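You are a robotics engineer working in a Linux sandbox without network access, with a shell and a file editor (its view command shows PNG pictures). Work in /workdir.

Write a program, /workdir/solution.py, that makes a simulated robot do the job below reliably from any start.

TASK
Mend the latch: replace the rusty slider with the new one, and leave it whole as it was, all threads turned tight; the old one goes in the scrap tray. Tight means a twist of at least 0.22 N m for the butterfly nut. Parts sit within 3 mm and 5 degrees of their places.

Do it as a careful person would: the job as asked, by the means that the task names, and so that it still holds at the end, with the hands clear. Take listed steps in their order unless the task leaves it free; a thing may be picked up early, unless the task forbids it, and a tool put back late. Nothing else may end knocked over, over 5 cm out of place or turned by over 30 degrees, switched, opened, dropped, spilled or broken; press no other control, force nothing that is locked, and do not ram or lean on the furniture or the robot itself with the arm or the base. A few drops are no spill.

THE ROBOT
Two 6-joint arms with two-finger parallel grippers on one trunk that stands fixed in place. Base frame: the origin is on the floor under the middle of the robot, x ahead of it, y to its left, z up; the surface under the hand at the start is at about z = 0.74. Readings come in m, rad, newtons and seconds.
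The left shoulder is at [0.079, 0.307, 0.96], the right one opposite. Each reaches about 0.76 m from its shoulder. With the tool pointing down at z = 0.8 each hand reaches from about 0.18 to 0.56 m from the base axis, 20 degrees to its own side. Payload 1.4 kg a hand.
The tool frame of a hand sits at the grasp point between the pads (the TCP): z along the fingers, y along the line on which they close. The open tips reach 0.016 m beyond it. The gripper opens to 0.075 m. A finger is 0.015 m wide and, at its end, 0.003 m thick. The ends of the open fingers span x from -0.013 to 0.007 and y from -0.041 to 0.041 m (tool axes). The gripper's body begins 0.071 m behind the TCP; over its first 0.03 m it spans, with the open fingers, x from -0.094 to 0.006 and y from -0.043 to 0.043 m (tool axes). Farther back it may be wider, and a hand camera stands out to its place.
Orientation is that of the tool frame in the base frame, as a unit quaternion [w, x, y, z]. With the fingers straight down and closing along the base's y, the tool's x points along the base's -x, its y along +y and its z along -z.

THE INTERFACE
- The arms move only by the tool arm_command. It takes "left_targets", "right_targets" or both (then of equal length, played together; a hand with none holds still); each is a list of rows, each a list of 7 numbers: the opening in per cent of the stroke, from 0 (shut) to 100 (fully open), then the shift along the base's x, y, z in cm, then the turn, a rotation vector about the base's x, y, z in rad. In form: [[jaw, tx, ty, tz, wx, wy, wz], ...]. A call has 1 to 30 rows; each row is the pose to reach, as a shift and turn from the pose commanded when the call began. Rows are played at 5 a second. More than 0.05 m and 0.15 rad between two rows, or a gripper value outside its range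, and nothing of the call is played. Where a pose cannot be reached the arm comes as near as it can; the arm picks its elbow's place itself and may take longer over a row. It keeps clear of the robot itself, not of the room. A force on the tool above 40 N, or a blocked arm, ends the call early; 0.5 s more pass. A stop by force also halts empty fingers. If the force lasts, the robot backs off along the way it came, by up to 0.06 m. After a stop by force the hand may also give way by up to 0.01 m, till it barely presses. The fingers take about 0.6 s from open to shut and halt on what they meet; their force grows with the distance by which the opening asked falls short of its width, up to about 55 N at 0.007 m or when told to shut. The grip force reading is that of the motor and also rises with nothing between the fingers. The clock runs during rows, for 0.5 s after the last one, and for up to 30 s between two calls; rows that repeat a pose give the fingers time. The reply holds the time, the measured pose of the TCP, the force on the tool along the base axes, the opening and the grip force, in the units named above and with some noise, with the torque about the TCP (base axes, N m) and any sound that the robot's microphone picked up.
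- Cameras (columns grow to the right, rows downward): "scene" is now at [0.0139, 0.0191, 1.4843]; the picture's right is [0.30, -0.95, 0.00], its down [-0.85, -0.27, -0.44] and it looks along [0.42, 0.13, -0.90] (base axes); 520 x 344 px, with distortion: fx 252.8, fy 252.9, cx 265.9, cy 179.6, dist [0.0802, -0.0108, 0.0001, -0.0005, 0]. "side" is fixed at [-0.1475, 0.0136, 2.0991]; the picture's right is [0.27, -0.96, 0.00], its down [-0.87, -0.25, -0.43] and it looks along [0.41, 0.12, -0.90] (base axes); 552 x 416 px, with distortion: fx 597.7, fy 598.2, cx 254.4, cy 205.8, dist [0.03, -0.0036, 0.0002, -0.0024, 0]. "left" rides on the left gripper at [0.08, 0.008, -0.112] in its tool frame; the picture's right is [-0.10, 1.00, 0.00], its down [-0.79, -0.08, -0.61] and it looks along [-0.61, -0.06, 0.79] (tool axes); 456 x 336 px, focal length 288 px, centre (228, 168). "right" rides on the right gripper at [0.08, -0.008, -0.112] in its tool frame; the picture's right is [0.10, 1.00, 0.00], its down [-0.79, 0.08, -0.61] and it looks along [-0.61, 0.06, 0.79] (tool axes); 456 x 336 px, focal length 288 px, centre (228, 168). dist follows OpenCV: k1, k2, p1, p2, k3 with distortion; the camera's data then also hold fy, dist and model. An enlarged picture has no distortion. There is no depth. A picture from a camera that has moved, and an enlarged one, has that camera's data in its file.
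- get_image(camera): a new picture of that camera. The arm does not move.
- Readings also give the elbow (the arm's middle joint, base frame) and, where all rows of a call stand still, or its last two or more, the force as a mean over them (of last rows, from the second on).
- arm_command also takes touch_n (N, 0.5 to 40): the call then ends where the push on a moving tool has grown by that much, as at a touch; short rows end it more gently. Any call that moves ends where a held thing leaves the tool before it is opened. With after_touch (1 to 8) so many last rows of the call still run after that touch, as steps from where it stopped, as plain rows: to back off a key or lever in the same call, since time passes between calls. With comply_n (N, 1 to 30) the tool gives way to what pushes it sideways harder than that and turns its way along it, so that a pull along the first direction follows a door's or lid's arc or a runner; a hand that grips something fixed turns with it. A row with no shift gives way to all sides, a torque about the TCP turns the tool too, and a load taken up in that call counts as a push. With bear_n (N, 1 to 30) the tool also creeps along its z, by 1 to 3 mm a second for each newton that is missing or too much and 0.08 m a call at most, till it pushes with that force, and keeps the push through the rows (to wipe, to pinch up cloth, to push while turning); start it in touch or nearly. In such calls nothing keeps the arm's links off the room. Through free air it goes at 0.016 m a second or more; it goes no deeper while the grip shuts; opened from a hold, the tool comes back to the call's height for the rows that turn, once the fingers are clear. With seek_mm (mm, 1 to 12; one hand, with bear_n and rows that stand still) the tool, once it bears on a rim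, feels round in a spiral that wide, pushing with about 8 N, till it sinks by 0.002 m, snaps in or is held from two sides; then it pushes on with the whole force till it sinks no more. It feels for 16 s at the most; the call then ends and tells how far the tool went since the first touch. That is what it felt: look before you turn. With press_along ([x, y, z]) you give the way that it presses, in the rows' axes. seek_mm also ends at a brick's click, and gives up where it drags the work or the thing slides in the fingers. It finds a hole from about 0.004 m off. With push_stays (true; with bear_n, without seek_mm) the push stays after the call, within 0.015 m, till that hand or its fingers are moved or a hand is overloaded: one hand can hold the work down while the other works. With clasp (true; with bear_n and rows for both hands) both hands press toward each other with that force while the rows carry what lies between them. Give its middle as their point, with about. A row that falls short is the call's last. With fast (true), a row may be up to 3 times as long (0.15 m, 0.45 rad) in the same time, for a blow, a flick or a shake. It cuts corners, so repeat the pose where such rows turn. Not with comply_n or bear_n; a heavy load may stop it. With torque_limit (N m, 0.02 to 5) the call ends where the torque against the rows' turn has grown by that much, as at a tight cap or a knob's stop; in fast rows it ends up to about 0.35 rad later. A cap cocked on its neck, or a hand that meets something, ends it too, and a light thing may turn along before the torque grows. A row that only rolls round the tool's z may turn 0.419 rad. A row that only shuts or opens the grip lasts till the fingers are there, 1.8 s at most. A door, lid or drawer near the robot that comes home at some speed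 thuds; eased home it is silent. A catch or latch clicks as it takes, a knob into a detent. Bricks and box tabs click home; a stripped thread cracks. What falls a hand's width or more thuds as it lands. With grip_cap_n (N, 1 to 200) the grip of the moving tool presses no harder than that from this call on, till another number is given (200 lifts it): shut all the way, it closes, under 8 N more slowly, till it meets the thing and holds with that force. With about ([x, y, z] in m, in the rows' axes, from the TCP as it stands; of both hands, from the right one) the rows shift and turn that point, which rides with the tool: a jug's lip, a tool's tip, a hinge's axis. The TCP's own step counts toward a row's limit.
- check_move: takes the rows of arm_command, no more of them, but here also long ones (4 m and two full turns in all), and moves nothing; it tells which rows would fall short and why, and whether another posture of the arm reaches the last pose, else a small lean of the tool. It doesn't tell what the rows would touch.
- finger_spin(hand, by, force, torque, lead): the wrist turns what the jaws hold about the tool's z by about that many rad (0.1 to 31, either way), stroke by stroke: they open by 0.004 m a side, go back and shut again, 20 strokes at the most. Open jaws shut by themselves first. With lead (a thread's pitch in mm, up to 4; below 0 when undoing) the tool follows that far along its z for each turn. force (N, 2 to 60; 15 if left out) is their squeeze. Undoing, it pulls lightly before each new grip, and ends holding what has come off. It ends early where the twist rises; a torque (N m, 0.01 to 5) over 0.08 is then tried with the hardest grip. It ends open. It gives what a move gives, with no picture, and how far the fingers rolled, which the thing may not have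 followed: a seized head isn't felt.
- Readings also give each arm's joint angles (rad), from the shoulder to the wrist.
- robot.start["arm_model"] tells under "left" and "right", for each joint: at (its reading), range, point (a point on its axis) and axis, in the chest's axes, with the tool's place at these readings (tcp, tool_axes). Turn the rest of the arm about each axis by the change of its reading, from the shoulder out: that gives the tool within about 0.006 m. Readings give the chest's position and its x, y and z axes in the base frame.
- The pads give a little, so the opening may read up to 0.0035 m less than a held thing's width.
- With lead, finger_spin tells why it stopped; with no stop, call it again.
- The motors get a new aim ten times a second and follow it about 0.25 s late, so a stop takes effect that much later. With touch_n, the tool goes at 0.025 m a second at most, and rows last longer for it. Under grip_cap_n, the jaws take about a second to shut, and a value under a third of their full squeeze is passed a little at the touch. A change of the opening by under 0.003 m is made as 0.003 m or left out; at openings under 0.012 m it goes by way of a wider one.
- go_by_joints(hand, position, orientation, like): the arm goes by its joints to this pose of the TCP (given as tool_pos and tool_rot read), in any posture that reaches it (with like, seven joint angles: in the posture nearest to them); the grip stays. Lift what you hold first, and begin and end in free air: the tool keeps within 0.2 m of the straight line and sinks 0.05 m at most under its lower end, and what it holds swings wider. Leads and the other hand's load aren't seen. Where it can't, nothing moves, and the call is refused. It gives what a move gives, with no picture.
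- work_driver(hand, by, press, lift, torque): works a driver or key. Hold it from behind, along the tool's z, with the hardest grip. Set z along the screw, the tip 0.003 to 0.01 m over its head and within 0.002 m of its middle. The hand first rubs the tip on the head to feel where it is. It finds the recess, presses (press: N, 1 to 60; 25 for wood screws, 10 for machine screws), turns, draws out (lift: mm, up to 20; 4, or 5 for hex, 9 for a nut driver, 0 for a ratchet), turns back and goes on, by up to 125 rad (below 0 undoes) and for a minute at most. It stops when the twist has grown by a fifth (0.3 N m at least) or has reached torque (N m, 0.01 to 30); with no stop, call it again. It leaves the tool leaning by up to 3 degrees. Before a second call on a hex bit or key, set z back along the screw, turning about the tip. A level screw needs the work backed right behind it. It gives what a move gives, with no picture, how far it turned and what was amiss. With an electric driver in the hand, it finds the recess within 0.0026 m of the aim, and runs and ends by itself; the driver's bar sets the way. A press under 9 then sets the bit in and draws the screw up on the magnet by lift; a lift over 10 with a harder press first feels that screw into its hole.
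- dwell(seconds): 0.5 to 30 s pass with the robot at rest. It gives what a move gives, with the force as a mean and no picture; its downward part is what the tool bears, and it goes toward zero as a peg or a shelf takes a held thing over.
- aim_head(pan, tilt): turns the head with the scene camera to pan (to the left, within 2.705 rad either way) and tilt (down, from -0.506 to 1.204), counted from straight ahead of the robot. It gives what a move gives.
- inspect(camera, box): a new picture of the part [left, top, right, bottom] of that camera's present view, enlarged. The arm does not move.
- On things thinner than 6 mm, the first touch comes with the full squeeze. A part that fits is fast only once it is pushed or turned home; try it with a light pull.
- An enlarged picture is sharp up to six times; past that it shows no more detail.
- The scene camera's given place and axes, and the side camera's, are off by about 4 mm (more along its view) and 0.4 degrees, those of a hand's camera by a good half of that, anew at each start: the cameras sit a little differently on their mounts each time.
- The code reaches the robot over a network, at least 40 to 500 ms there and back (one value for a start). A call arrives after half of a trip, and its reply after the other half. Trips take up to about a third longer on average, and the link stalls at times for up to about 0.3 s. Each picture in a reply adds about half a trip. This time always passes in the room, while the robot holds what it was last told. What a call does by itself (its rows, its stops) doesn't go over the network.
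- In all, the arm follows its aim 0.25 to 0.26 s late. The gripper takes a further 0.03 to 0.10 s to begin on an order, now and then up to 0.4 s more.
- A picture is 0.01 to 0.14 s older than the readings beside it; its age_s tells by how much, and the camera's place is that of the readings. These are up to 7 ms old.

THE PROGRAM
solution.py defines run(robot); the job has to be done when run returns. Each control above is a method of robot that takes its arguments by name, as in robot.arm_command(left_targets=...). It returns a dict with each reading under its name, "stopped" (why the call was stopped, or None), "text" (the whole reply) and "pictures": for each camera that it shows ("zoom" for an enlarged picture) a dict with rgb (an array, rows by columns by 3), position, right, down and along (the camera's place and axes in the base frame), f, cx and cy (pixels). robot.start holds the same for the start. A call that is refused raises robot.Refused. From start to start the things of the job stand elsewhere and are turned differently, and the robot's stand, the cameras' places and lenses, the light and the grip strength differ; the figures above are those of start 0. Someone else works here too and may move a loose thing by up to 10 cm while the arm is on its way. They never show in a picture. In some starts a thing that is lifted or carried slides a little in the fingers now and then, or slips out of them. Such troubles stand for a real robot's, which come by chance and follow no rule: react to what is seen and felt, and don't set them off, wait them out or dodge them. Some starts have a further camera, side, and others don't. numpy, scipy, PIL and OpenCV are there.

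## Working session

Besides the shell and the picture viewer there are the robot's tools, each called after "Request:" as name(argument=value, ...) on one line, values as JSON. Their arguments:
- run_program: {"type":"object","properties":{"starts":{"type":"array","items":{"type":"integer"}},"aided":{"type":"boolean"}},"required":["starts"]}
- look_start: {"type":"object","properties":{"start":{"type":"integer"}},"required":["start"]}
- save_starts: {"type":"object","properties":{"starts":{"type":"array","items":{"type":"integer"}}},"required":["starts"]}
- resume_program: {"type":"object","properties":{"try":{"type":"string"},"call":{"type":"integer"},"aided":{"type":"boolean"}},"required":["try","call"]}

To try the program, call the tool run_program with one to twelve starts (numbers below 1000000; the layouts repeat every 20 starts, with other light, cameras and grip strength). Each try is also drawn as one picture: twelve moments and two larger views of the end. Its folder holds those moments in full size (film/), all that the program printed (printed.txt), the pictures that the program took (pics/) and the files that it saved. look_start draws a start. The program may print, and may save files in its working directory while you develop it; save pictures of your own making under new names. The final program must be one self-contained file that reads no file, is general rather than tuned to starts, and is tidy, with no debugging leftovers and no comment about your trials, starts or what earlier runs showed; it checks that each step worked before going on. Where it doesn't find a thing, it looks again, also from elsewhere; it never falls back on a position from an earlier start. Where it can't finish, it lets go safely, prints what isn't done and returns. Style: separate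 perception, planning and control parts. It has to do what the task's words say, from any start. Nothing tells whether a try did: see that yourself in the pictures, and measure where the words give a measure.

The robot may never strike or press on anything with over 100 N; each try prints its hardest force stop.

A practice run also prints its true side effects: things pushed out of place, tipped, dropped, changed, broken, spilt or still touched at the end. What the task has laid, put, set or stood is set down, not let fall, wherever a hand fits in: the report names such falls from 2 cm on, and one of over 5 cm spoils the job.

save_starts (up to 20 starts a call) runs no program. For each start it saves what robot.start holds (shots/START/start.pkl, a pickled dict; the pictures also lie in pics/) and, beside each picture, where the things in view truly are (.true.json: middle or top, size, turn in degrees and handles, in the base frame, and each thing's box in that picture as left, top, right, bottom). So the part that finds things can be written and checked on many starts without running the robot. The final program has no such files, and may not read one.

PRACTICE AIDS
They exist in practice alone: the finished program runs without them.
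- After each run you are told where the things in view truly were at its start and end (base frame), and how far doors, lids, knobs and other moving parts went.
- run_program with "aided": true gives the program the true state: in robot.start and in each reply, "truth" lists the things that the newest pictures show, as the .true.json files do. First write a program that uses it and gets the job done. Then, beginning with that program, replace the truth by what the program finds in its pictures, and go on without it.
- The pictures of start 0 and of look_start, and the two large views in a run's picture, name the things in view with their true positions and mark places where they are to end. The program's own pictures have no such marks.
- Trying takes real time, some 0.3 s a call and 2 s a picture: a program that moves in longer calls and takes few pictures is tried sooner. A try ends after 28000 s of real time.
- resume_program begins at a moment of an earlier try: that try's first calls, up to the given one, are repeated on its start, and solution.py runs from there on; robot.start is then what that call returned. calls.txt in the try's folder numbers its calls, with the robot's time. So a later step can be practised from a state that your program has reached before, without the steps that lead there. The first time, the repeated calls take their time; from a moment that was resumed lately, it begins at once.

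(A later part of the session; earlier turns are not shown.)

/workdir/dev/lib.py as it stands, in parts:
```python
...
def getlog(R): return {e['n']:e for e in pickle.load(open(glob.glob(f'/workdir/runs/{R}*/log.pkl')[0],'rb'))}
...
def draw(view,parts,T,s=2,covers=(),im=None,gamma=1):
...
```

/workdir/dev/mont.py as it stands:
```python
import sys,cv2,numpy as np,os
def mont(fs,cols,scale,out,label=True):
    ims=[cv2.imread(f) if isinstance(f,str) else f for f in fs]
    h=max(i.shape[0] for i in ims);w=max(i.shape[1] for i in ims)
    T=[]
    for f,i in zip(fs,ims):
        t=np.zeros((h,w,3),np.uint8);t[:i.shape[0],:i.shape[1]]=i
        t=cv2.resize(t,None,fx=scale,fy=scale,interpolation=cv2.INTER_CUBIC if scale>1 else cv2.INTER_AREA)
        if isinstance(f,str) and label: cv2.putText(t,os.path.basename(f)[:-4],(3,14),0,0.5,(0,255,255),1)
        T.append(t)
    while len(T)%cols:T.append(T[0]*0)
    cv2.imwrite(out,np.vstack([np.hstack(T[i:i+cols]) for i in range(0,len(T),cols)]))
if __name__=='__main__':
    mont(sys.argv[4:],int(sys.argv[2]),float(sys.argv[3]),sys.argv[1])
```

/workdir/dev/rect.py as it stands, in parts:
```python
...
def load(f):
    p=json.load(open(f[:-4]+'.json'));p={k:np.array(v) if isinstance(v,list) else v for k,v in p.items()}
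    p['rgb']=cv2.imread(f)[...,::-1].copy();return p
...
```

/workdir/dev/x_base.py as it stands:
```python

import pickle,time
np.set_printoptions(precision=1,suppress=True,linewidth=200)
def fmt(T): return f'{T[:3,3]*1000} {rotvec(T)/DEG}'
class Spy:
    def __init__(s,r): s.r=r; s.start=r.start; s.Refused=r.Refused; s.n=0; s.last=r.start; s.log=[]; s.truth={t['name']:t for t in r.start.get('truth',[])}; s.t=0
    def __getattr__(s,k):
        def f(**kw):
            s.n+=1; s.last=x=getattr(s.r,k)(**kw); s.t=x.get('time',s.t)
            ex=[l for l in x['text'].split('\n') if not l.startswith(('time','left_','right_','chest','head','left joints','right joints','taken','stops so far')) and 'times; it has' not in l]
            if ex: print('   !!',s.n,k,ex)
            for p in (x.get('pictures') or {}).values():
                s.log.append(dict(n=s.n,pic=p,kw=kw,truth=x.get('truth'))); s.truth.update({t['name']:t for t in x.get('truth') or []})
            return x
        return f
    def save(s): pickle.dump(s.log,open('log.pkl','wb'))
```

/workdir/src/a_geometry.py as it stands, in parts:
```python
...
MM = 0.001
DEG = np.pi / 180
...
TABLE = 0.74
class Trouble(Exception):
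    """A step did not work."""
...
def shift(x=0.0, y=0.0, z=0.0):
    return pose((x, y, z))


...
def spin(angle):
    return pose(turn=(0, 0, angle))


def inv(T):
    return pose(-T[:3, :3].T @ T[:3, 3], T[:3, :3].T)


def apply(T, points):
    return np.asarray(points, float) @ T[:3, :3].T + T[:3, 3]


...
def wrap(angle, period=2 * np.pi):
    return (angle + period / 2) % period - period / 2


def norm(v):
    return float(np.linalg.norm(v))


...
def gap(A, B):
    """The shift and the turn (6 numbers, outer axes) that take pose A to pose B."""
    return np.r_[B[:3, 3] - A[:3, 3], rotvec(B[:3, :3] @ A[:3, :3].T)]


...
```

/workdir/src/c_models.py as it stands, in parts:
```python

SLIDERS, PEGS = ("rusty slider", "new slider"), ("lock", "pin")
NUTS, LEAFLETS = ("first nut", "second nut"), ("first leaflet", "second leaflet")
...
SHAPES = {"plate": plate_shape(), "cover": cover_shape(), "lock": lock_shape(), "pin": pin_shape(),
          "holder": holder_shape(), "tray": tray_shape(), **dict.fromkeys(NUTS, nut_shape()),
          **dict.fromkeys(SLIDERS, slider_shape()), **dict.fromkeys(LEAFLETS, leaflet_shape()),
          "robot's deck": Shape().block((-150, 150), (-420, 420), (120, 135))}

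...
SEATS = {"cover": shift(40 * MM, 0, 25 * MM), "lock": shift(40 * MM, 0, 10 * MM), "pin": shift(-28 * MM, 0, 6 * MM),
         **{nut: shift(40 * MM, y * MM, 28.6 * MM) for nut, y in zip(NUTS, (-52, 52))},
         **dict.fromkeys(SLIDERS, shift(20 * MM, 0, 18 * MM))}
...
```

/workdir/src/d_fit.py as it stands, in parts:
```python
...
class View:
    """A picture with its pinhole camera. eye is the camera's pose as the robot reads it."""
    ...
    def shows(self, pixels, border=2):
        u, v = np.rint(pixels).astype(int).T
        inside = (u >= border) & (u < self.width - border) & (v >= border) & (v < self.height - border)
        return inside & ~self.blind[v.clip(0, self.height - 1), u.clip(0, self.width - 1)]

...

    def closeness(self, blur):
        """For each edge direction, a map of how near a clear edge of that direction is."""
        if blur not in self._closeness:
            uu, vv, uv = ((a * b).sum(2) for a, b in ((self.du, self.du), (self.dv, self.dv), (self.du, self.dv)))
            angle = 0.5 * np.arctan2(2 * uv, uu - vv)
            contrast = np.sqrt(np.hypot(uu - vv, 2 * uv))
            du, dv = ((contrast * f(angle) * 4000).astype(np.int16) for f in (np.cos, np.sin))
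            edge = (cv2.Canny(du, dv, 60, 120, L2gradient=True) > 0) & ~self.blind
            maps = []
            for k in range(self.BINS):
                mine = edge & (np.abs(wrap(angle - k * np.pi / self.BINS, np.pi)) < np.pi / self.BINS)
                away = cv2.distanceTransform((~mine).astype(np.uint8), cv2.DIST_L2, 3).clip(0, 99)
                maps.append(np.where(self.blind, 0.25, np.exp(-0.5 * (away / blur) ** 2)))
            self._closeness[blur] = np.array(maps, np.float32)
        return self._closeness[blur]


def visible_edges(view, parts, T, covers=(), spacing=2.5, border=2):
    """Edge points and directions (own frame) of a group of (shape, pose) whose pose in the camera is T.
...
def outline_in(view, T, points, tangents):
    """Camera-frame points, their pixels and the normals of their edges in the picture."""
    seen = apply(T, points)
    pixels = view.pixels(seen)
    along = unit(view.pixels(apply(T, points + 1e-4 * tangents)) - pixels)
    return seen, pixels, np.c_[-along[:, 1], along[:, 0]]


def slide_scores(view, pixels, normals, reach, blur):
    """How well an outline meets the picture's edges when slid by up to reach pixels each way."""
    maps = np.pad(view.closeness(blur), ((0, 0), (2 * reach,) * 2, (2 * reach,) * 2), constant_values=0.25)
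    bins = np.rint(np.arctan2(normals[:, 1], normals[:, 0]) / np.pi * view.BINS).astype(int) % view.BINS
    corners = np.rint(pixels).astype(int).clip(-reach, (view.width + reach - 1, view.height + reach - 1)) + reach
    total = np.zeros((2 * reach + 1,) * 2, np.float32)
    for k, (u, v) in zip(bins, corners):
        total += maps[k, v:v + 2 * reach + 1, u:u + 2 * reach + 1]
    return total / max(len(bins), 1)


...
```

View /workdir/v/a.png

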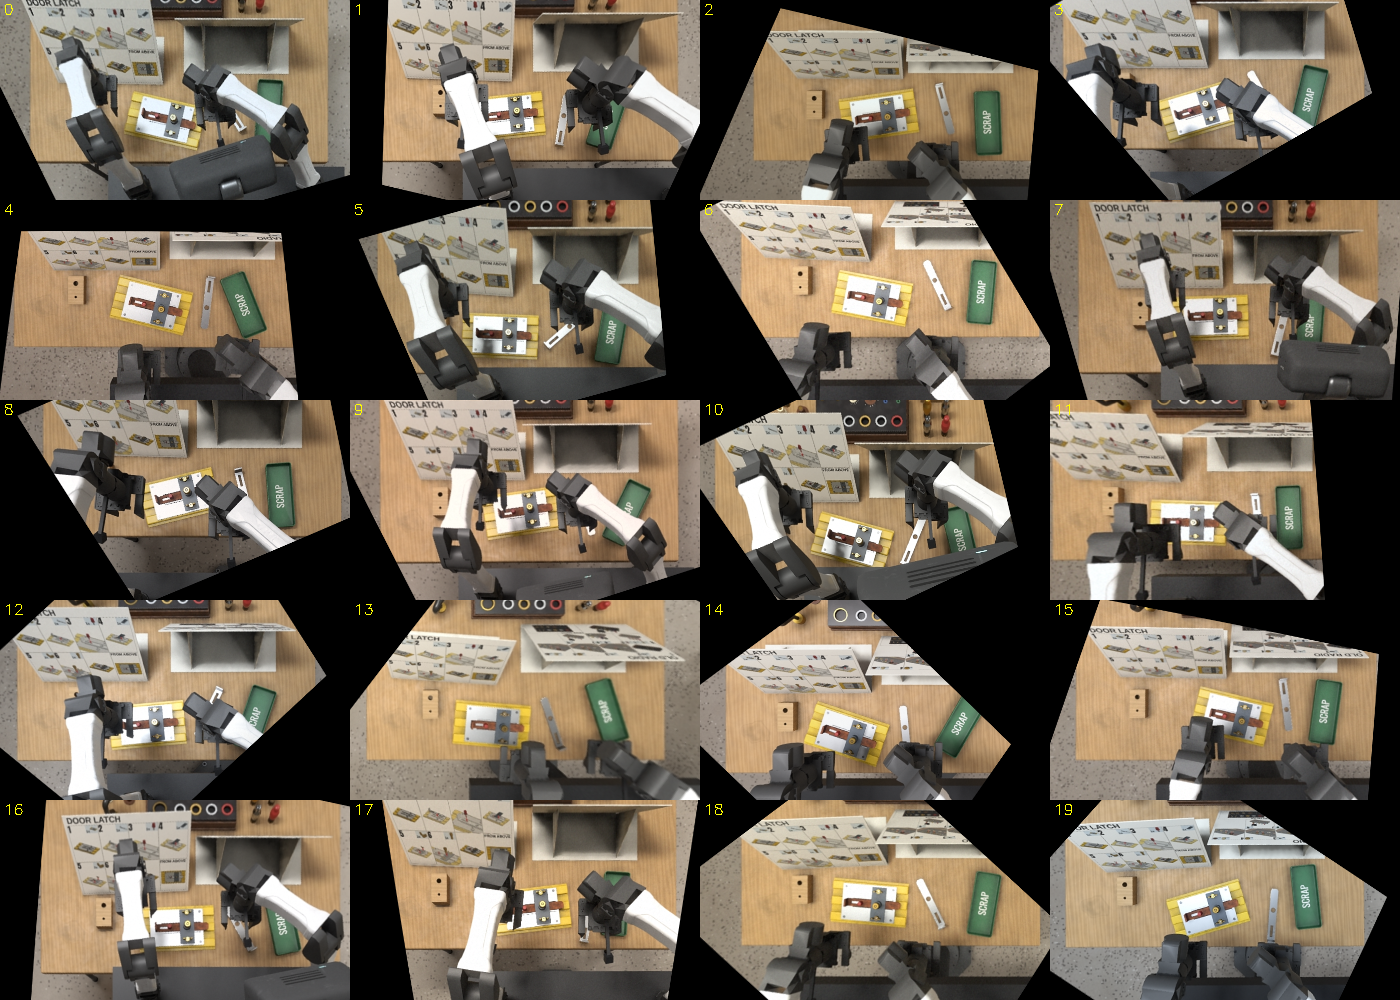

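```bash
cd /workdir && cat old/x4.py; cat runs/011*/printed.txt | cut -c1-220 | tail -42; rm dev/x[1-8].py
```

```text
def run(robot):
    x=X(robot); a=x.L; robot=x.robot; a.jaw=0
    G=pose((.384,.278,.74),(0,0,-84*DEG)); Hd=shift(.44,.53,.74)
    v=x.pic(a); a.given=inv(a.read)@v.eye; a.mount=shift(-.0012,-.0007,.003)@a.given
    a.aim=shift(z=.005)@a.read
    a.error=np.r_[.0015,.0025,.0013,.4*DEG,-3.6*DEG,.2*DEG]
    names=['plate','cover','near nut','far nut']
    sc=View(robot.get_image(camera='scene')['pictures']['scene'])
    def head(P,w=44,show=()):
        u,v=sc.pixels(apply(inv(sc.eye),P)); r=robot.inspect(camera='scene',box=[int(u-w),int(v-w*.66),int(u+w),int(v+w*.66)])
        x.log.append(dict(n=robot.n,pic=r['pictures']['zoom'],truth=r['truth'])); print(robot.n,[(t['name'],t['centre'],t['yaw'],t['tilt'],t['foot_top_z']) for t in r['truth'] if t['name'] in show])
    try:
      print(robot.dwell(seconds=.5)['text'])
      a.play([a.aim]); x.say(a,G,'still')
      a.aim=a.read
      seat=G@SEATS['rusty slider']; grip=shift(-.102,0,.010)@spin(90*DEG)
      a.glide(seat@shift(-.12,0,.0)@grip,3*MM); x.say(a,G,'down')
      head(apply(G,[-.08,0,.02]),show=['rusty slider'])
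      for d in (100,50,0):
          a.glide(seat@shift(-d*MM)@grip,5*MM); x.say(a,G,'push')
      head(apply(G,[0,0,.02]),show=['rusty slider','latch plate'])
      names.append('rusty slider')
      a.set_jaw(.02); a.move(shift(z=.06)@a.pose)
      print('CALL',robot.n)
      hp=[(SHAPES['holder'],np.eye(4)),(SHAPES['lock'],shift(.026,0,.005)),(SHAPES['pin'],shift(-.026,0,.021))]
      for name,gz,hx,sh in (('pin',23,-26,19),('lock',38,26,35)):
        park=Hd@shift(hx*MM,0,(40-sh)*MM); grip=shift(z=gz*MM)@spin(90*DEG); seat=G@SEATS[name]
        a.jaw=.035
        a.move(shift(z=.06)@park@grip); x.fix(a,Hd,hp,1.5)
        a.settle(shift(z=.02)@park@grip); x.fix(a,Hd,hp)
        a.settle(park@grip,pace=4*MM); x.fix(a,Hd,hp)
        a.set_jaw(0); x.say(a,Hd,'shut'); x.fix(a,Hd,hp); hp.pop()
        P=inv(a.pose)@park
        a.glide(shift(z=.045)@park@grip,4*MM); x.say(a,Hd,'up')
        P=x.held(a,name,P,x.pic(a,[152,60,304,172]))
        a.move(shift(z=.06)@seat@inv(P)); x.fix(a,G,group(names),1.5,[(SHAPES[name],P)])
        for k in range(2):
            a.settle(shift(z=(sh+4)*MM)@seat@inv(P)); x.fix(a,G,group(names),.5,[(SHAPES[name],P)])
        for z in (sh-5,8,4,0,-4,-8,-12,-18):
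            r=a.glide(shift(z=z*MM)@seat@inv(P)); x.say(a,G,'down %d'%z); print('    foot',fmt(inv(seat)@a.pose@P))
            if z>5: assert gap(a.read,a.aim)[2]>-.003
            if z in(0,-18): head(apply(G,[0,0,.02]),show=['stop pin','cylinder lock','latch plate'])
        for z in (0,2,4):
            a.glide(shift(z=z*MM)@seat@inv(P)); x.say(a,G,'pull %d'%z); print('    foot',fmt(inv(seat)@a.pose@P))
        a.glide(seat@inv(P))
        a.set_jaw(.04); names.append(name)
        a.move(shift(z=.05)@a.pose)
        head(apply(G,[0,0,.02]),show=['stop pin','cylinder lock','latch plate','rusty slider'])
        print('CALL',robot.n)
    finally: x.save()
left_elbow: [0.2258, 0.3849, 1.165]
right_tool_pos: [0.2502, -0.3506, 0.968]
right_tool_rot: [-0.003, 0.001, 1.0, 0.0]
right_ft_force: [-0.1, -1.1, 0.4]
right_mean force: [0.15, -0.14, -0.12]
right_ft_torque: [0.0, 0.02, 0.0]
right_width: 0.075
right_gripper_force: 0.1
right_joint angles: [-0.213, -0.119, 0.0, 1.984, 1.279, 1.573, -0.209]
right_elbow: [0.049, -0.2981, 1.2219]
chest position: [0.0, -0.0001, 0.9601]
chest axes: [[1.0, 0.0, 0.0], [0.0, 1.0, 0.0], [0.0, 0.0, 1.0]]
head pan, tilt: [0.6, 1.1]
4 still at [-201.8   -0.1   47.1] [ 0.  -0.1 90.2] lag [0. 0. 5.] F [ 2.1  0.3 -3.3] w 6.7 60.2
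5 down at [-200.5    0.3   30.3] [-0.2 -0.4 90.2] lag [-0.5  1.5 -2.3] F [ 1.  -0.3 -0.8] w 6.7 59.9
6 [('rusty slider', [0.373, 0.379, 0.776], -84.0, 1, [0.758, 0.794])]
7 push at [-180.     0.2   29.6] [-0.3 -0.5 90. ] lag [-0.4  1.9 -1.6] F [ 0.5 -0.2 -2.2] w 6.7 60.1
9 push at [-130.6   -0.5   30.3] [ 0.  -0.1 90.1] lag [ 0.4  1.5 -2.3] F [-1.6 -0.5 -1.9] w 6.7 59.9
11 push at [-114.6    1.6   30.3] [ 3.5  2.7 89.8] lag [  1.8 -32.6  -2.3] F [ 0.2 13.4 -4. ] w 7.5 60.3
12 [('latch plate', [0.385, 0.276, 0.759], -84.0, 0, [0.74, 0.778]), ('rusty slider', [0.383, 0.294, 0.776], -84.0, 1, [0.758, 0.794])]
CALL 14
16 fix q 0.68 n 451 err [-0.1  7.7  2.7] [ 1.  -3.  -1.7] doubt [9.3 7.4 9.2] hand [-26.7   1.3 114.7] [ 0.6 -1.6 87.7]
21 fix q 0.70 n 484 err [-0.4  7.4  1.8] [ 1.  -2.9 -1.7] doubt [2.4 3.5 5.7] hand [-26.3   1.4  61.4] [ 0.   0.1 90. ]
26 fix q 0.69 n 501 err [-0.5  7.2  2.1] [ 0.9 -2.8 -1.7] doubt [1.8 3.  5.2] hand [-25.9   0.8  45.2] [-0.1  0.  90.3]
27 shut at [-25.9   0.1  45.3] [ 0.   0.2 90.2] lag [-0.1  0.1 -0.5] F [-1.5 -1.4 -0.7] w 14.1 59.6
28 fix q 0.68 n 451 err [-0.4  7.5  2.2] [ 0.9 -3.  -1.7] doubt [2.1 2.9 5.1] hand [-25.9   0.9  45.1] [-0.2  0.1 90.3]
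30 up at [-26.8  -1.7  86. ] [ 0.3  0.4 89.9] lag [0.8 1.7 3. ] F [-1.2 -0.5 -0.8] w 14.1 60.2
held pin q 0.51 73 [ -0.4   0.1 -23.7] [  0.9  -0.6 -90.3] exp [ -0.8   0.1 -24.1] [  0.2  -0.1 -90.3]
33 fix q 0.51 n 1522 err [0.6 4.3 1.3] [ 0.1 -3.1  0.7] doubt [2.7 3.  2.8] hand [-26.6   2.3  86. ] [-1.6  0.5 93.1]
35 fix q 0.52 n 1453 err [0.8 3.2 1.4] [-0.2 -3.   0.5] doubt [1.4 1.9 2. ] hand [-26.8   0.5  53. ] [-1.1  0.4 90.1]
40 fix q 0.52 n 1421 err [0.8 3.5 1.7] [-0.2 -3.   0.5] doubt [1.5 1.9 2.1] hand [-28.3   2.5  53.6] [-0.9  0.1 90.2]
41 down 14 at [-27.8   2.6  47.8] [-0.3  0.5 90.4] lag [-1.8  0.  -4.2] F [ 1.  -0.7  3.1] w 13.9 60.1
    foot [ 0.1  1.9 18.1] [0.4 0.3 0. ]
Traceback (most recent call last):
  File "solution.py", line 687, in run
    if z>5: assert gap(a.read,a.aim)[2]>-.003
                   ^^^^^^^^^^^^^^^^^^^^^^^^^^
AssertionError
```

```bash
cd /workdir && sed -i 's/block((-150, 150), (-420, 420), (120, 135))/block((-150, 155), (-445, 445), (115, 135))/' src/c_models.py && cat > src/e_scene.py <<'E'


# ======================================================================================
# Perception 3: where the things are
# ======================================================================================

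class Scene:
    """The things that are not in a hand: each lies free, or sits in a carrier and moves with it."""

    def __init__(self):
        self.places = {name: ("plate", seat) for name, seat in SEATS.items() if name != "new slider"}
        self.put("robot's deck", shift(z=TABLE))

    def put(self, name, T, carrier=None):
        self.places[name] = (carrier, T)

    def take(self, name):
        self.places.pop(name, None)

    def carrier(self, name):
        return self.places.get(name, (None,))[0]

    def root(self, name):
        return self.carrier(name) or name

    def knows(self, name):
        return self.root(name) in self.places

    def pose(self, name):
        carrier, T = self.places[name]
        return self.pose(carrier) @ T if carrier else T

    def group(self, name):
        """A thing and all that sits in it, as (shape, pose in that thing's frame)."""
        return [(SHAPES[name], np.eye(4))] + [(SHAPES[part], T) for part, (carrier, T) in self.places.items()
                                              if carrier == name]

    def others(self, *names):
        """All but the named things and what sits in them, as (shape, pose)."""
        return [(SHAPES[name], self.pose(name)) for name in self.places
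                if self.knows(name) and name not in names and self.root(name) not in names]


class Chart(View):
    """Views from one point, merged into one that looks straight down: rows run along x, columns along y."""

    GRAIN = 2 * MM
    XS, YS = np.arange(0.10, 0.92, GRAIN), np.arange(-0.54, 0.94, GRAIN)

    def __init__(self, views):
        ground = np.stack(np.meshgrid(self.XS, self.YS, TABLE, indexing="ij"), -1)[:, :, 0]
        rgb, seen = np.zeros(ground.shape, np.uint8), np.zeros(ground.shape[:2], bool)
        for view in views:
            pixels = view.pixels(apply(inv(view.eye), ground)).astype(np.float32)
            inside = view.shows(pixels.reshape(-1, 2)).reshape(seen.shape)
            rgb[inside] = cv2.remap(view.rgb, pixels, None, cv2.INTER_LINEAR)[inside]
            seen |= inside
        x, y, z = views[0].eye[:3, 3]
        super().__init__({"rgb": rgb, "f": (z - TABLE) / self.GRAIN, "position": (x, y, z),
                          "cx": (y - self.YS[0]) / self.GRAIN + 0.5, "cy": (x - self.XS[0]) / self.GRAIN + 0.5,
                          "right": (0, 1, 0), "down": (1, 0, 0), "along": (0, 0, -1)})
        self.blind = ~seen

    def candidates(self, parts, count):
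        """The poses on the table at which the outline of a group best meets the edges, best first."""
        maps, eye = self.closeness(1.8), self.eye[:3, 3]
        xs, ys = self.XS[::2], self.YS[::2]
        size = np.linalg.norm(parts[0][0].points[:, :2], axis=1).max()
        found = []
        for yaw in np.linspace(-np.pi, np.pi, 4 * int(size / (7 * MM) + 4), endpoint=False):
            T = inv(self.eye) @ shift(xs.mean(), ys.mean(), TABLE) @ spin(yaw)
            points, tangents = visible_edges(self, parts, T)
            chosen = np.linspace(0, len(points) - 1, 80).astype(int)
            normals = outline_in(self, T, points[chosen], tangents[chosen])[2]
            score = np.zeros((len(xs), len(ys)), np.float32)
            for (x, y, z), k in zip(apply(spin(yaw), points[chosen]) - eye, self.bins(normals)):
                scale = self.f / -(z + TABLE)
                rows, columns = np.rint((xs + x) * scale + self.cy), np.rint((ys + y) * scale + self.cx)
                score += maps[k].take(rows.astype(int), 0, mode="clip").take(columns.astype(int), 1, mode="clip")
            peaks = np.argwhere((score >= cv2.dilate(score, np.ones((9, 9)))) & (score > 0.7 * score.max()))
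            found += [(score[i, j], xs[i], ys[j], yaw) for i, j in peaks]
        kept = []
        for _, x, y, yaw in sorted(found, reverse=True)[:60 * count]:
            if all(np.hypot(x - a, y - b) > 20 * MM or abs(wrap(yaw - c, np.pi)) > 15 * DEG for a, b, c in kept):
                kept.append((x, y, yaw))
        return [shift(x, y, TABLE) @ spin(yaw) for x, y, yaw in kept[:count]]
E
python3 - <<'E'
import re
p='/workdir/src/d_fit.py';s=open(p).read()
s=s.replace('''    def closeness(self, blur):''','''    def bins(self, normals):
        return np.rint(np.arctan2(normals[:, 1], normals[:, 0]) / np.pi * self.BINS).astype(int) % self.BINS

    def closeness(self, blur):''')
s=s.replace('''    bins = np.rint(np.arctan2(normals[:, 1], normals[:, 0]) / np.pi * view.BINS).astype(int) % view.BINS
''','').replace('zip(bins, corners)','zip(view.bins(normals), corners)').replace('max(len(bins), 1)','max(len(corners), 1)')
open(p,'w').write(s)
E
cat >> dev/x_base.py <<'E'
TN={'plate':('latch plate',0),'holder':('lock holder',90),'new slider':('slider',0),'rusty slider':('rusty slider',0),'tray':('scrap tray',90),'first leaflet':('latch leaflet',90),'second leaflet':('radio leaflet',90),'lock':('cylinder lock',0),'pin':('stop pin',0),'cover':('latch cover',0)}
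def truepose(truth,name):
    n,d=TN[name]; t=truth.get(n)
    if t: return pose((*t['centre'][:2],t['foot_top_z'][0]),(0,0,(t['yaw']+d)*DEG))
E
cat > dev/t.py <<'E'
from lib import *
ims=[]
for R in (20,26,30):
    L=getlog(f'018_start{R}'); truth={t['name']:t for t in L[4]['truth']}
    t=time.time(); ch=Chart([View(L[n]['pic']) for n in range(4,11)]); print('chart',time.time()-t)
    sc=Scene(); im=None
    for name in ('plate','holder','new slider','tray','first leaflet'):
        t=time.time(); C=ch.candidates(sc.group(name),5); T=truepose(truth,name)
        print(name,'%.1fs'%(time.time()-t),[(np.round(gap(T,c)[[0,1,5]]/(MM,MM,DEG))).astype(int).tolist() for c in C])
        for c in C[:2 if 'leaf' in name else 1]: im=draw(ch,sc.group(name),inv(ch.eye)@c,1,im=im)
    ims.append(im)
mont(ims,2,1,'/workdir/v/a.png')
E
cd dev && python3 t.py
```

```text
chart 0.20540380477905273
plate 2.4s [[-2, -3, 0], [-22, -79, 177], [-98, -75, -167], [-98, -179, -167], [-18, -47, 177]]
holder 0.4s [[0, -2, 0], [124, -218, -90], [-144, -374, 75], [188, -198, -90], [-124, -402, -15]]
new slider 0.6s [[-3, -3, 1], [201, 277, -32], [261, -163, -46], [153, 617, 39], [245, 313, -18]]Traceback (most recent call last):
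  File "/workdir/dev/t.py", line 9, in <module>
    print(name,'%.1fs'%(time.time()-t),[(np.round(gap(T,c)[[0,1,5]]/(MM,MM,DEG))).astype(int).tolist() for c in C])
                                                  ~~~^^^^^
  File "/workdir/src/a_geometry.py", line 87, in gap
    return np.r_[B[:3, 3] - A[:3, 3], rotvec(B[:3, :3] @ A[:3, :3].T)]
                            ~^^^^^^^
TypeError: 'NoneType' object is not subscriptable
```

View /workdir/v/a.png

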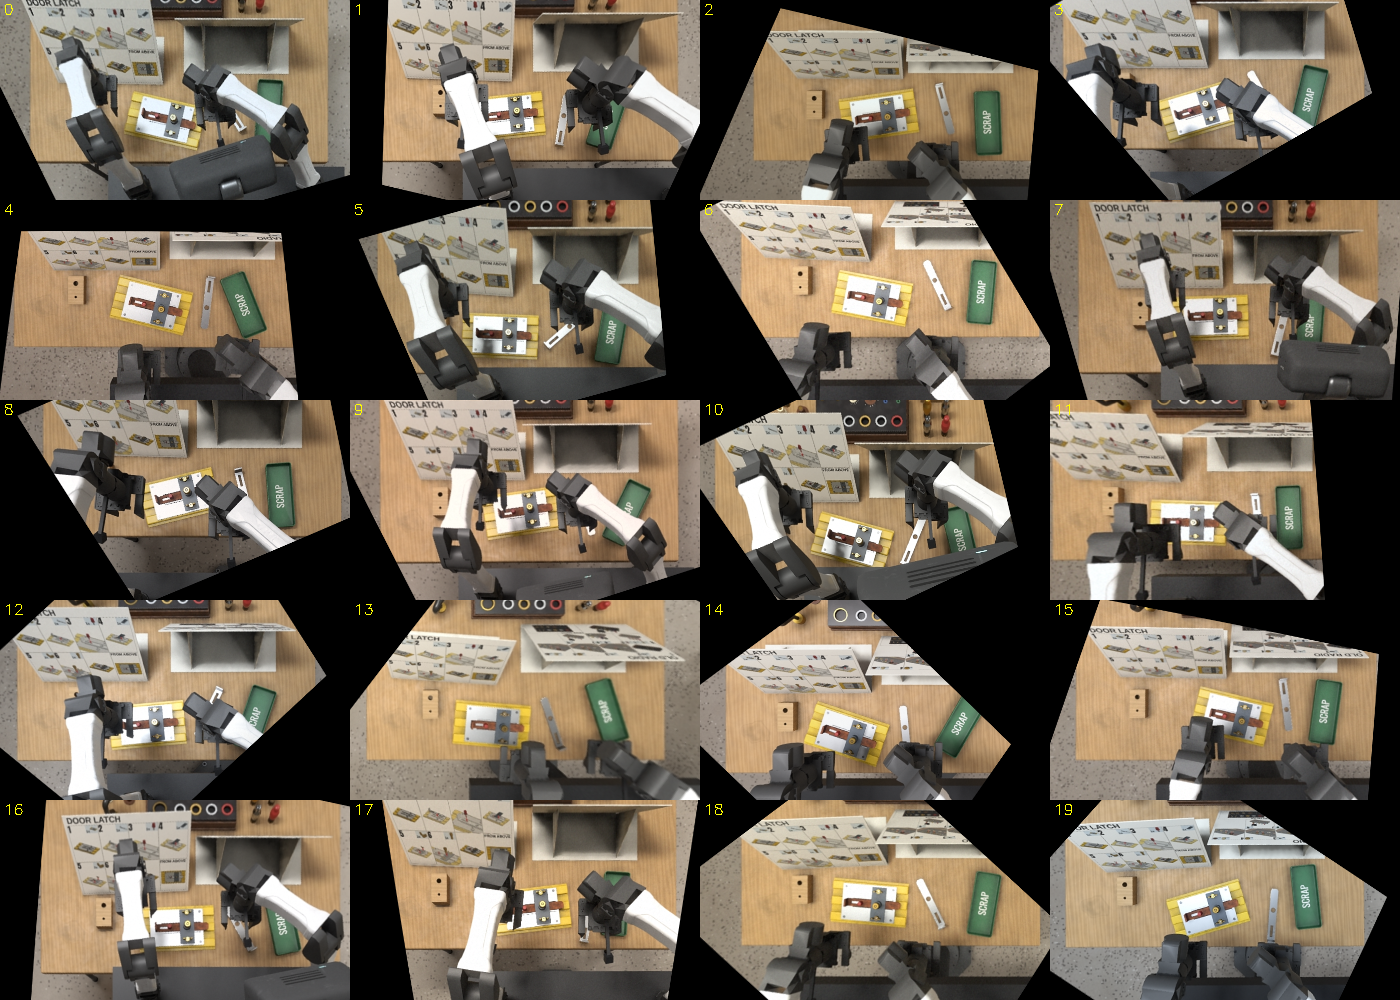

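```bash
cd /workdir/dev && python3 - <<'E'
from lib import *
L=getlog('018_start20')
for n in L: print(n,L[n].get('of'),L[n]['kw'],[t['name'] for t in L[n]['truth']] if n in(4,5) else '')
E
sed -i "s/truth={t\['name'\]:t for t in L\[4\]\['truth'\]}/truth={t['name']:t for f in glob.glob(f'..\/shots\/{R%20}\/pics\/*.true.json') for t in json.load(open(f))['things']}; truth.update({t['name']:t for e in L.values() for t in e['truth']})/" t.py; python3 t.py
```

```text
4 None {'camera': 'scene'} ['latch plate', 'slider', 'latch cover', 'stop pin', 'butterfly nut', 'butterfly nut', 'cylinder lock', 'rusty slider', 'scrap', 'lock holder']
5 None {'camera': 'scene', 'box': [260, 186, 458, 318]} ['latch plate', 'slider', 'latch cover', 'stop pin', 'butterfly nut', 'butterfly nut', 'cylinder lock', 'rusty slider', 'scrap', 'lock holder']
6 None {'camera': 'scene', 'box': [151, 150, 333, 271]} 
7 None {'camera': 'scene', 'box': [58, 120, 226, 232]} 
8 None {'camera': 'scene', 'box': [288, 120, 456, 232]} 
9 None {'camera': 'scene', 'box': [192, 95, 348, 199]} 
10 None {'camera': 'scene', 'box': [109, 72, 255, 169]} 
11 latch plate {'camera': 'scene', 'box': [180, 140, 302, 221]} 
12 lock holder {'camera': 'scene', 'box': [137, 116, 216, 169]} 
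13 slider {'camera': 'scene', 'box': [263, 157, 370, 229]} 
14 scrap tray {'camera': 'scene', 'box': [294, 166, 432, 259]} 
15 latch leaflet {'camera': 'scene', 'box': [119, 32, 299, 152]} 
16 radio leaflet {'camera': 'scene', 'box': [251, 55, 446, 185]} 
chart 0.21684813499450684
plate 2.4s [[-2, -3, 0], [-22, -79, 177], [-98, -75, -167], [-98, -179, -167], [-18, -47, 177]]
holder 0.4s [[0, -2, 0], [124, -218, -90], [-144, -374, 75], [188, -198, -90], [-124, -402, -15]]
new slider 0.7s [[-3, -3, 1], [201, 277, -32], [261, -163, -46], [153, 617, 39], [245, 313, -18]]
tray 0.7s [[-5, 1, -1], [-73, 393, 77], [-153, 449, -87], [-153, 401, -87], [-61, 437, -99]]
first leaflet 1.2s [[42, -505, -179], [42, -525, 1], [-334, -205, 1], [-334, -229, 1], [-334, -269, 1]]
chart 0.18444156646728516
plate 2.4s [[0, 2, 1], [-20, -78, 175], [-12, -38, -2], [4, 42, -179], [172, 42, 107]]
holder 0.4s [[0, 4, 0], [120, -196, -90], [-148, -352, 75], [176, -200, -173], [-40, -236, -98]]
new slider 0.7s [[-2, 4, -1], [-46, 248, -124], [-34, -112, 150], [-138, 232, 56], [230, 188, 155]]
tray 0.8s [[-4, 8, 1], [-64, 420, 83], [-144, 428, -85], [-56, 460, 83], [-144, 488, -85]]Traceback (most recent call last):
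  File "/workdir/dev/t.py", line 9, in <module>
    print(name,'%.1fs'%(time.time()-t),[(np.round(gap(T,c)[[0,1,5]]/(MM,MM,DEG))).astype(int).tolist() for c in C])
                                                  ~~~^^^^^
  File "/workdir/src/a_geometry.py", line 87, in gap
    return np.r_[B[:3, 3] - A[:3, 3], rotvec(B[:3, :3] @ A[:3, :3].T)]
                            ~^^^^^^^
TypeError: 'NoneType' object is not subscriptable
```

```bash
cd /workdir/dev && python3 - <<'E'
p='/workdir/src/e_scene.py';s=open(p).read()
s=s.replace("np.arange(0.10, 0.92, GRAIN), np.arange(-0.54, 0.94, GRAIN)","np.arange(0.10, 1.20, GRAIN), np.arange(-0.60, 1.10, GRAIN)")
s=s.replace("xs, ys = self.XS[::2], self.YS[::2]","xs, ys = np.arange(0.16, 0.86, 2 * self.GRAIN), np.arange(-0.46, 0.82, 2 * self.GRAIN)")
s=s.replace('''            score = np.zeros((len(xs), len(ys)), np.float32)
            for (x, y, z), k in zip(apply(spin(yaw), points[chosen]) - eye, self.bins(normals)):
''','''            lengthwise = (np.abs(tangents[chosen, 1]) < 0.7).astype(int)
            sums = np.zeros((2, len(xs), len(ys)), np.float32)
            for (x, y, z), k, way in zip(apply(spin(yaw), points[chosen]) - eye, self.bins(normals), lengthwise):
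''').replace('''                score += maps[k].take(rows.astype(int), 0, mode="clip").take(columns.astype(int), 1, mode="clip")
''','''                sums[way] += maps[k].take(rows.astype(int), 0, mode="clip").take(columns.astype(int), 1, mode="clip")
            score = np.sqrt(sums.prod(0) / np.bincount(lengthwise, minlength=2).clip(1).prod()).astype(np.float32)
''')
open(p,'w').write(s)
E
cat >> lib.py <<'E'
def layout(s):
    truth={t['name']:t for f in glob.glob(f'/workdir/shots/{s%20}/pics/*.true.json') for t in json.load(open(f))['things']}
    P={n:truepose(truth,n) for n in ('plate','holder','new slider','tray',*LEAFLETS)}
    if P['holder'] is None: P['holder']=shift(*(P['second leaflet'][:3,3]-(.219,-.57,0)))
    if P['second leaflet'] is None: P['second leaflet']=shift(.219,-.57)@P['holder']@spin(np.pi)
    if P['first leaflet'] is None: P['first leaflet']=shift(.19,-.1)@P['holder']
    if P['tray'] is None: t=truth['scrap']; P['tray']=pose((*t['top'][:2],.74),(0,0,(t['yaw']+90)*DEG))
    return P
E
cat > t.py <<'E'
from lib import *
ims=[]
for R in (20,26,30):
    L=getlog(f'018_start{R}'); P=layout(R)
    t=time.time(); ch=Chart([View(L[n]['pic']) for n in range(4,11)]); print('chart',time.time()-t)
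    sc=Scene(); im=None
    for name in ('plate','holder','new slider','tray','first leaflet'):
        t=time.time(); C=ch.candidates(sc.group(name),6); T=P[name]
        print(name,'%.1fs'%(time.time()-t),[(np.round(gap(T,c)[[0,1,5]]/(MM,MM,DEG))).astype(int).tolist() for c in C])
        for c in C[:2 if 'leaf' in name else 1]: im=draw(ch,sc.group(name),inv(ch.eye)@c,1,im=im)
    ims.append(im)
mont(ims[:2],2,1,'/workdir/v/a.png')
E
python3 t.py
```

```text
chart 0.3009622097015381
plate 2.4s [[-2, -3, 0], [-22, -79, 177], [290, 49, 97], [166, 61, 106], [-18, -99, 109], [-98, -159, -167]]
holder 0.4s [[0, -2, 0], [124, -218, 90], [-144, -374, 75], [188, -198, -90], [-124, -402, 165], [172, -218, -173]]
new slider 0.6s [[-3, 1, 1], [-43, 241, -136], [-195, 277, -122], [245, 325, -23], [113, 365, 58], [321, -87, 39]]
tray 0.7s [[-5, -3, -1], [-73, 393, 81], [-61, 433, -99], [-9, 377, -99], [-153, 449, -87], [-1, 421, -99]]
first leaflet 1.1s [[-2, -1, 1], [42, -505, -179], [-334, -89, 3], [-6, -169, 1], [-334, -17, 3], [-318, -341, 3]]
chart 0.23479795455932617
plate 2.4s [[0, 2, 1], [-16, -74, 178], [-8, -42, -2], [188, 46, -85], [-16, -418, 107], [12, 90, -175]]
holder 0.3s [[0, 4, 0], [120, -196, -90], [176, -204, -180], [184, -180, 90], [-144, -352, 75], [-128, -380, -15]]
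new slider 0.5s [[-2, 4, -1], [-46, 248, -124], [250, 320, -20], [198, 392, 65], [110, 376, 65], [-318, 24, 65]]
tray 0.6s [[0, 8, 1], [-64, 420, 83], [-56, 460, -93], [-4, 408, 83], [-252, 312, -85], [-256, 220, -85]]
first leaflet 1.0s [[-10, 48, -2], [-330, -456, 2], [26, -464, -180], [-330, -512, 2], [-330, -532, 2], [-330, -108, 2]]Traceback (most recent call last):
  File "/workdir/dev/t.py", line 5, in <module>
    t=time.time(); ch=Chart([View(L[n]['pic']) for n in range(4,11)]); print('chart',time.time()-t)
                                  ~^^^
KeyError: 4
```

View /workdir/v/a.png

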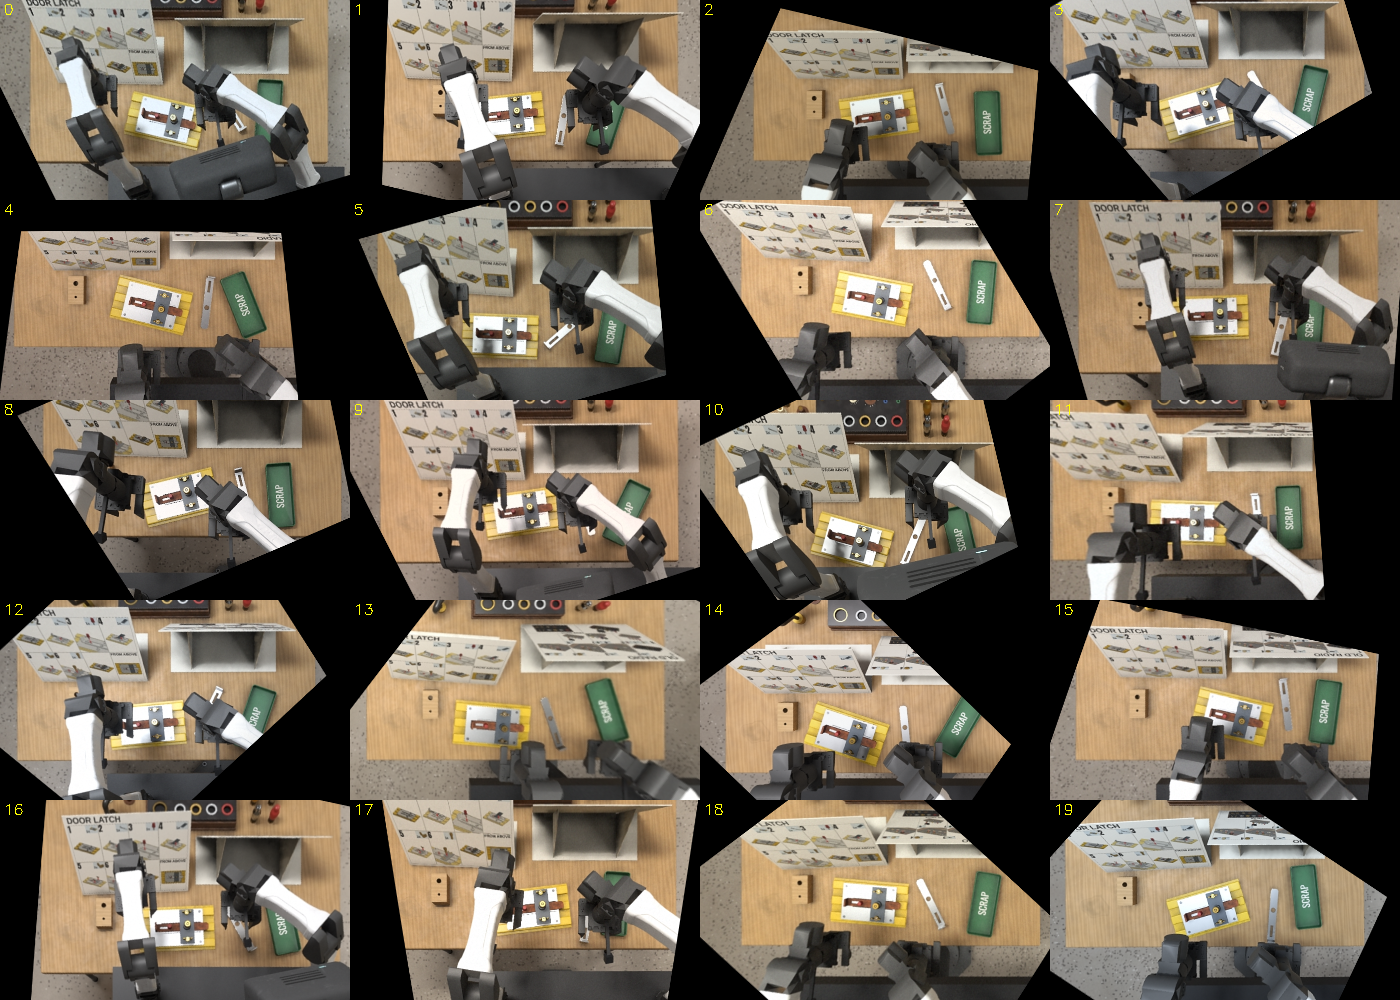

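```bash
cd /workdir/dev && python3 - <<'E'
p='/workdir/src/e_scene.py';s=open(p).read()
s=s.replace('''        self.blind = ~seen

''','''        self.blind = ~seen
        self.bare = self._bare_table()
        hull = cv2.convexHull(cv2.findNonZero(self.bare))
        self.inset = self.depths(cv2.fillConvexPoly(np.zeros_like(self.bare), hull, 1))

    def _bare_table(self):
        """The large patches that have the commonest hue of the space before the robot."""
        r, g, b = cv2.split(np.log(cv2.GaussianBlur(self.rgb.astype(np.float32), (0, 0), 1.0) + 4))
        hue = np.dstack([r - g, 0.7 * (g - b)])
        before = np.outer(np.abs(self.XS - 0.43) < 0.13, np.abs(self.YS - 0.2) < 0.5) & ~self.blind
        samples = hue[before][::41]
        common = samples[(np.linalg.norm(samples[:, None] - samples, axis=2) < 0.05).sum(1).argmax()]
        alike = (np.linalg.norm(hue - common, axis=2) < 0.11).astype(np.uint8)
        _, labels, stats, _ = cv2.connectedComponentsWithStats(cv2.medianBlur(alike, 5))
        patches = [k for k in np.unique(labels[before]) if k and stats[k, cv2.CC_STAT_AREA] > 2000]
        if not patches:
            raise Trouble("the table is not to be seen")
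        return np.isin(labels, patches).astype(np.uint8)

    @classmethod
    def depths(cls, mask):
        """How far each pixel lies inside a mask."""
        return cv2.distanceTransform(np.pad(mask, 1), cv2.DIST_L2, 5)[1:-1, 1:-1] * cls.GRAIN

    @classmethod
    def at(cls, image, x, y):
        rows, columns = np.rint((x - cls.XS[0]) / cls.GRAIN), np.rint((y - cls.YS[0]) / cls.GRAIN)
        return image[rows.astype(int).clip(0, len(cls.XS) - 1), columns.astype(int).clip(0, len(cls.YS) - 1)]

''')
s=s.replace('''        found = []
        for yaw''','''        on_table = self.at(self.inset, xs[:, None], ys) > 0.7 * parts[0][0].points[:, :2].max(0).min()
        found = []
        for yaw''').replace("score = np.sqrt(sums.prod(0) /","score = np.sqrt(on_table * sums.prod(0) /")
open(p,'w').write(s)
E
cat > t.py <<'E'
from lib import *
ims=[]
for R in (20,26,30):
    L=getlog(f'018_start{R}'); P=layout(R)
    t=time.time(); ch=Chart([View(e['pic']) for e in list(L.values())[:7]]); print('chart',time.time()-t)
    sc=Scene(); im=None
    for name in ('plate','holder','new slider','tray','first leaflet'):
        t=time.time(); C=ch.candidates(sc.group(name),4); T=P[name]
        print(name,'%.1fs'%(time.time()-t),[(np.round(gap(T,c)[[0,1,5]]/(MM,MM,DEG))).astype(int).tolist() for c in C])
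        for c in C[:2 if 'leaf' in name else 1]: im=draw(ch,sc.group(name),inv(ch.eye)@c,1,im=im)
    im[ch.bare>0,0]=220
    ims.append(im[::-1,::-1])
mont(ims,2,.7,'/workdir/v/a.png')
E
python3 t.py
```

```text
chart 0.4154684543609619
plate 2.4s [[-2, -3, 0], [-22, -79, 177], [290, 49, 97], [166, 61, 106]]
holder 0.4s [[0, -2, 0], [124, -218, 90], [-144, -374, 75], [188, -198, -90]]
new slider 0.6s [[-3, 1, 1], [-43, 241, -136], [-195, 277, -122], [245, 325, -23]]
tray 0.6s [[-5, -3, -1], [-73, 393, 81], [-61, 433, -99], [-9, 377, -99]]
first leaflet 1.1s [[-2, -1, 1], [42, -505, -179], [-334, -89, 3], [-6, -169, 1]]
chart 0.3940901756286621
plate 2.4s [[0, 2, 1], [-16, -74, 178], [-8, -42, -2], [188, 46, -85]]
holder 0.4s [[0, 4, 0], [120, -196, -90], [176, -204, -180], [184, -180, 90]]
new slider 0.6s [[-2, 4, -1], [-46, 248, -124], [250, 320, -20], [198, 392, 65]]
tray 0.7s [[0, 8, 1], [-64, 420, 83], [-56, 460, -93], [-4, 408, 83]]
first leaflet 1.1s [[-10, 48, -2], [-330, -456, 2], [26, -464, -180], [-330, -512, 2]]
chart 0.3864250183105469
plate 2.3s [[-2, 4, 0], [-22, -68, -177], [-18, -48, -177], [-30, -88, 180]]
holder 0.4s [[-4, 12, 0], [152, -248, 105], [212, -220, -82], [-96, -236, 75]]
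new slider 0.5s [[0, 3, -2], [500, 127, 112], [-4, 235, -82], [296, 291, 36]]
tray 0.6s [[-39, 461, 61], [21, 441, -119], [9, 397, -119], [-47, 413, 65]]
first leaflet 1.0s [[3, 18, 0], [-5, 154, 2], [-5, 226, 2], [-1, -14, 2]]
```

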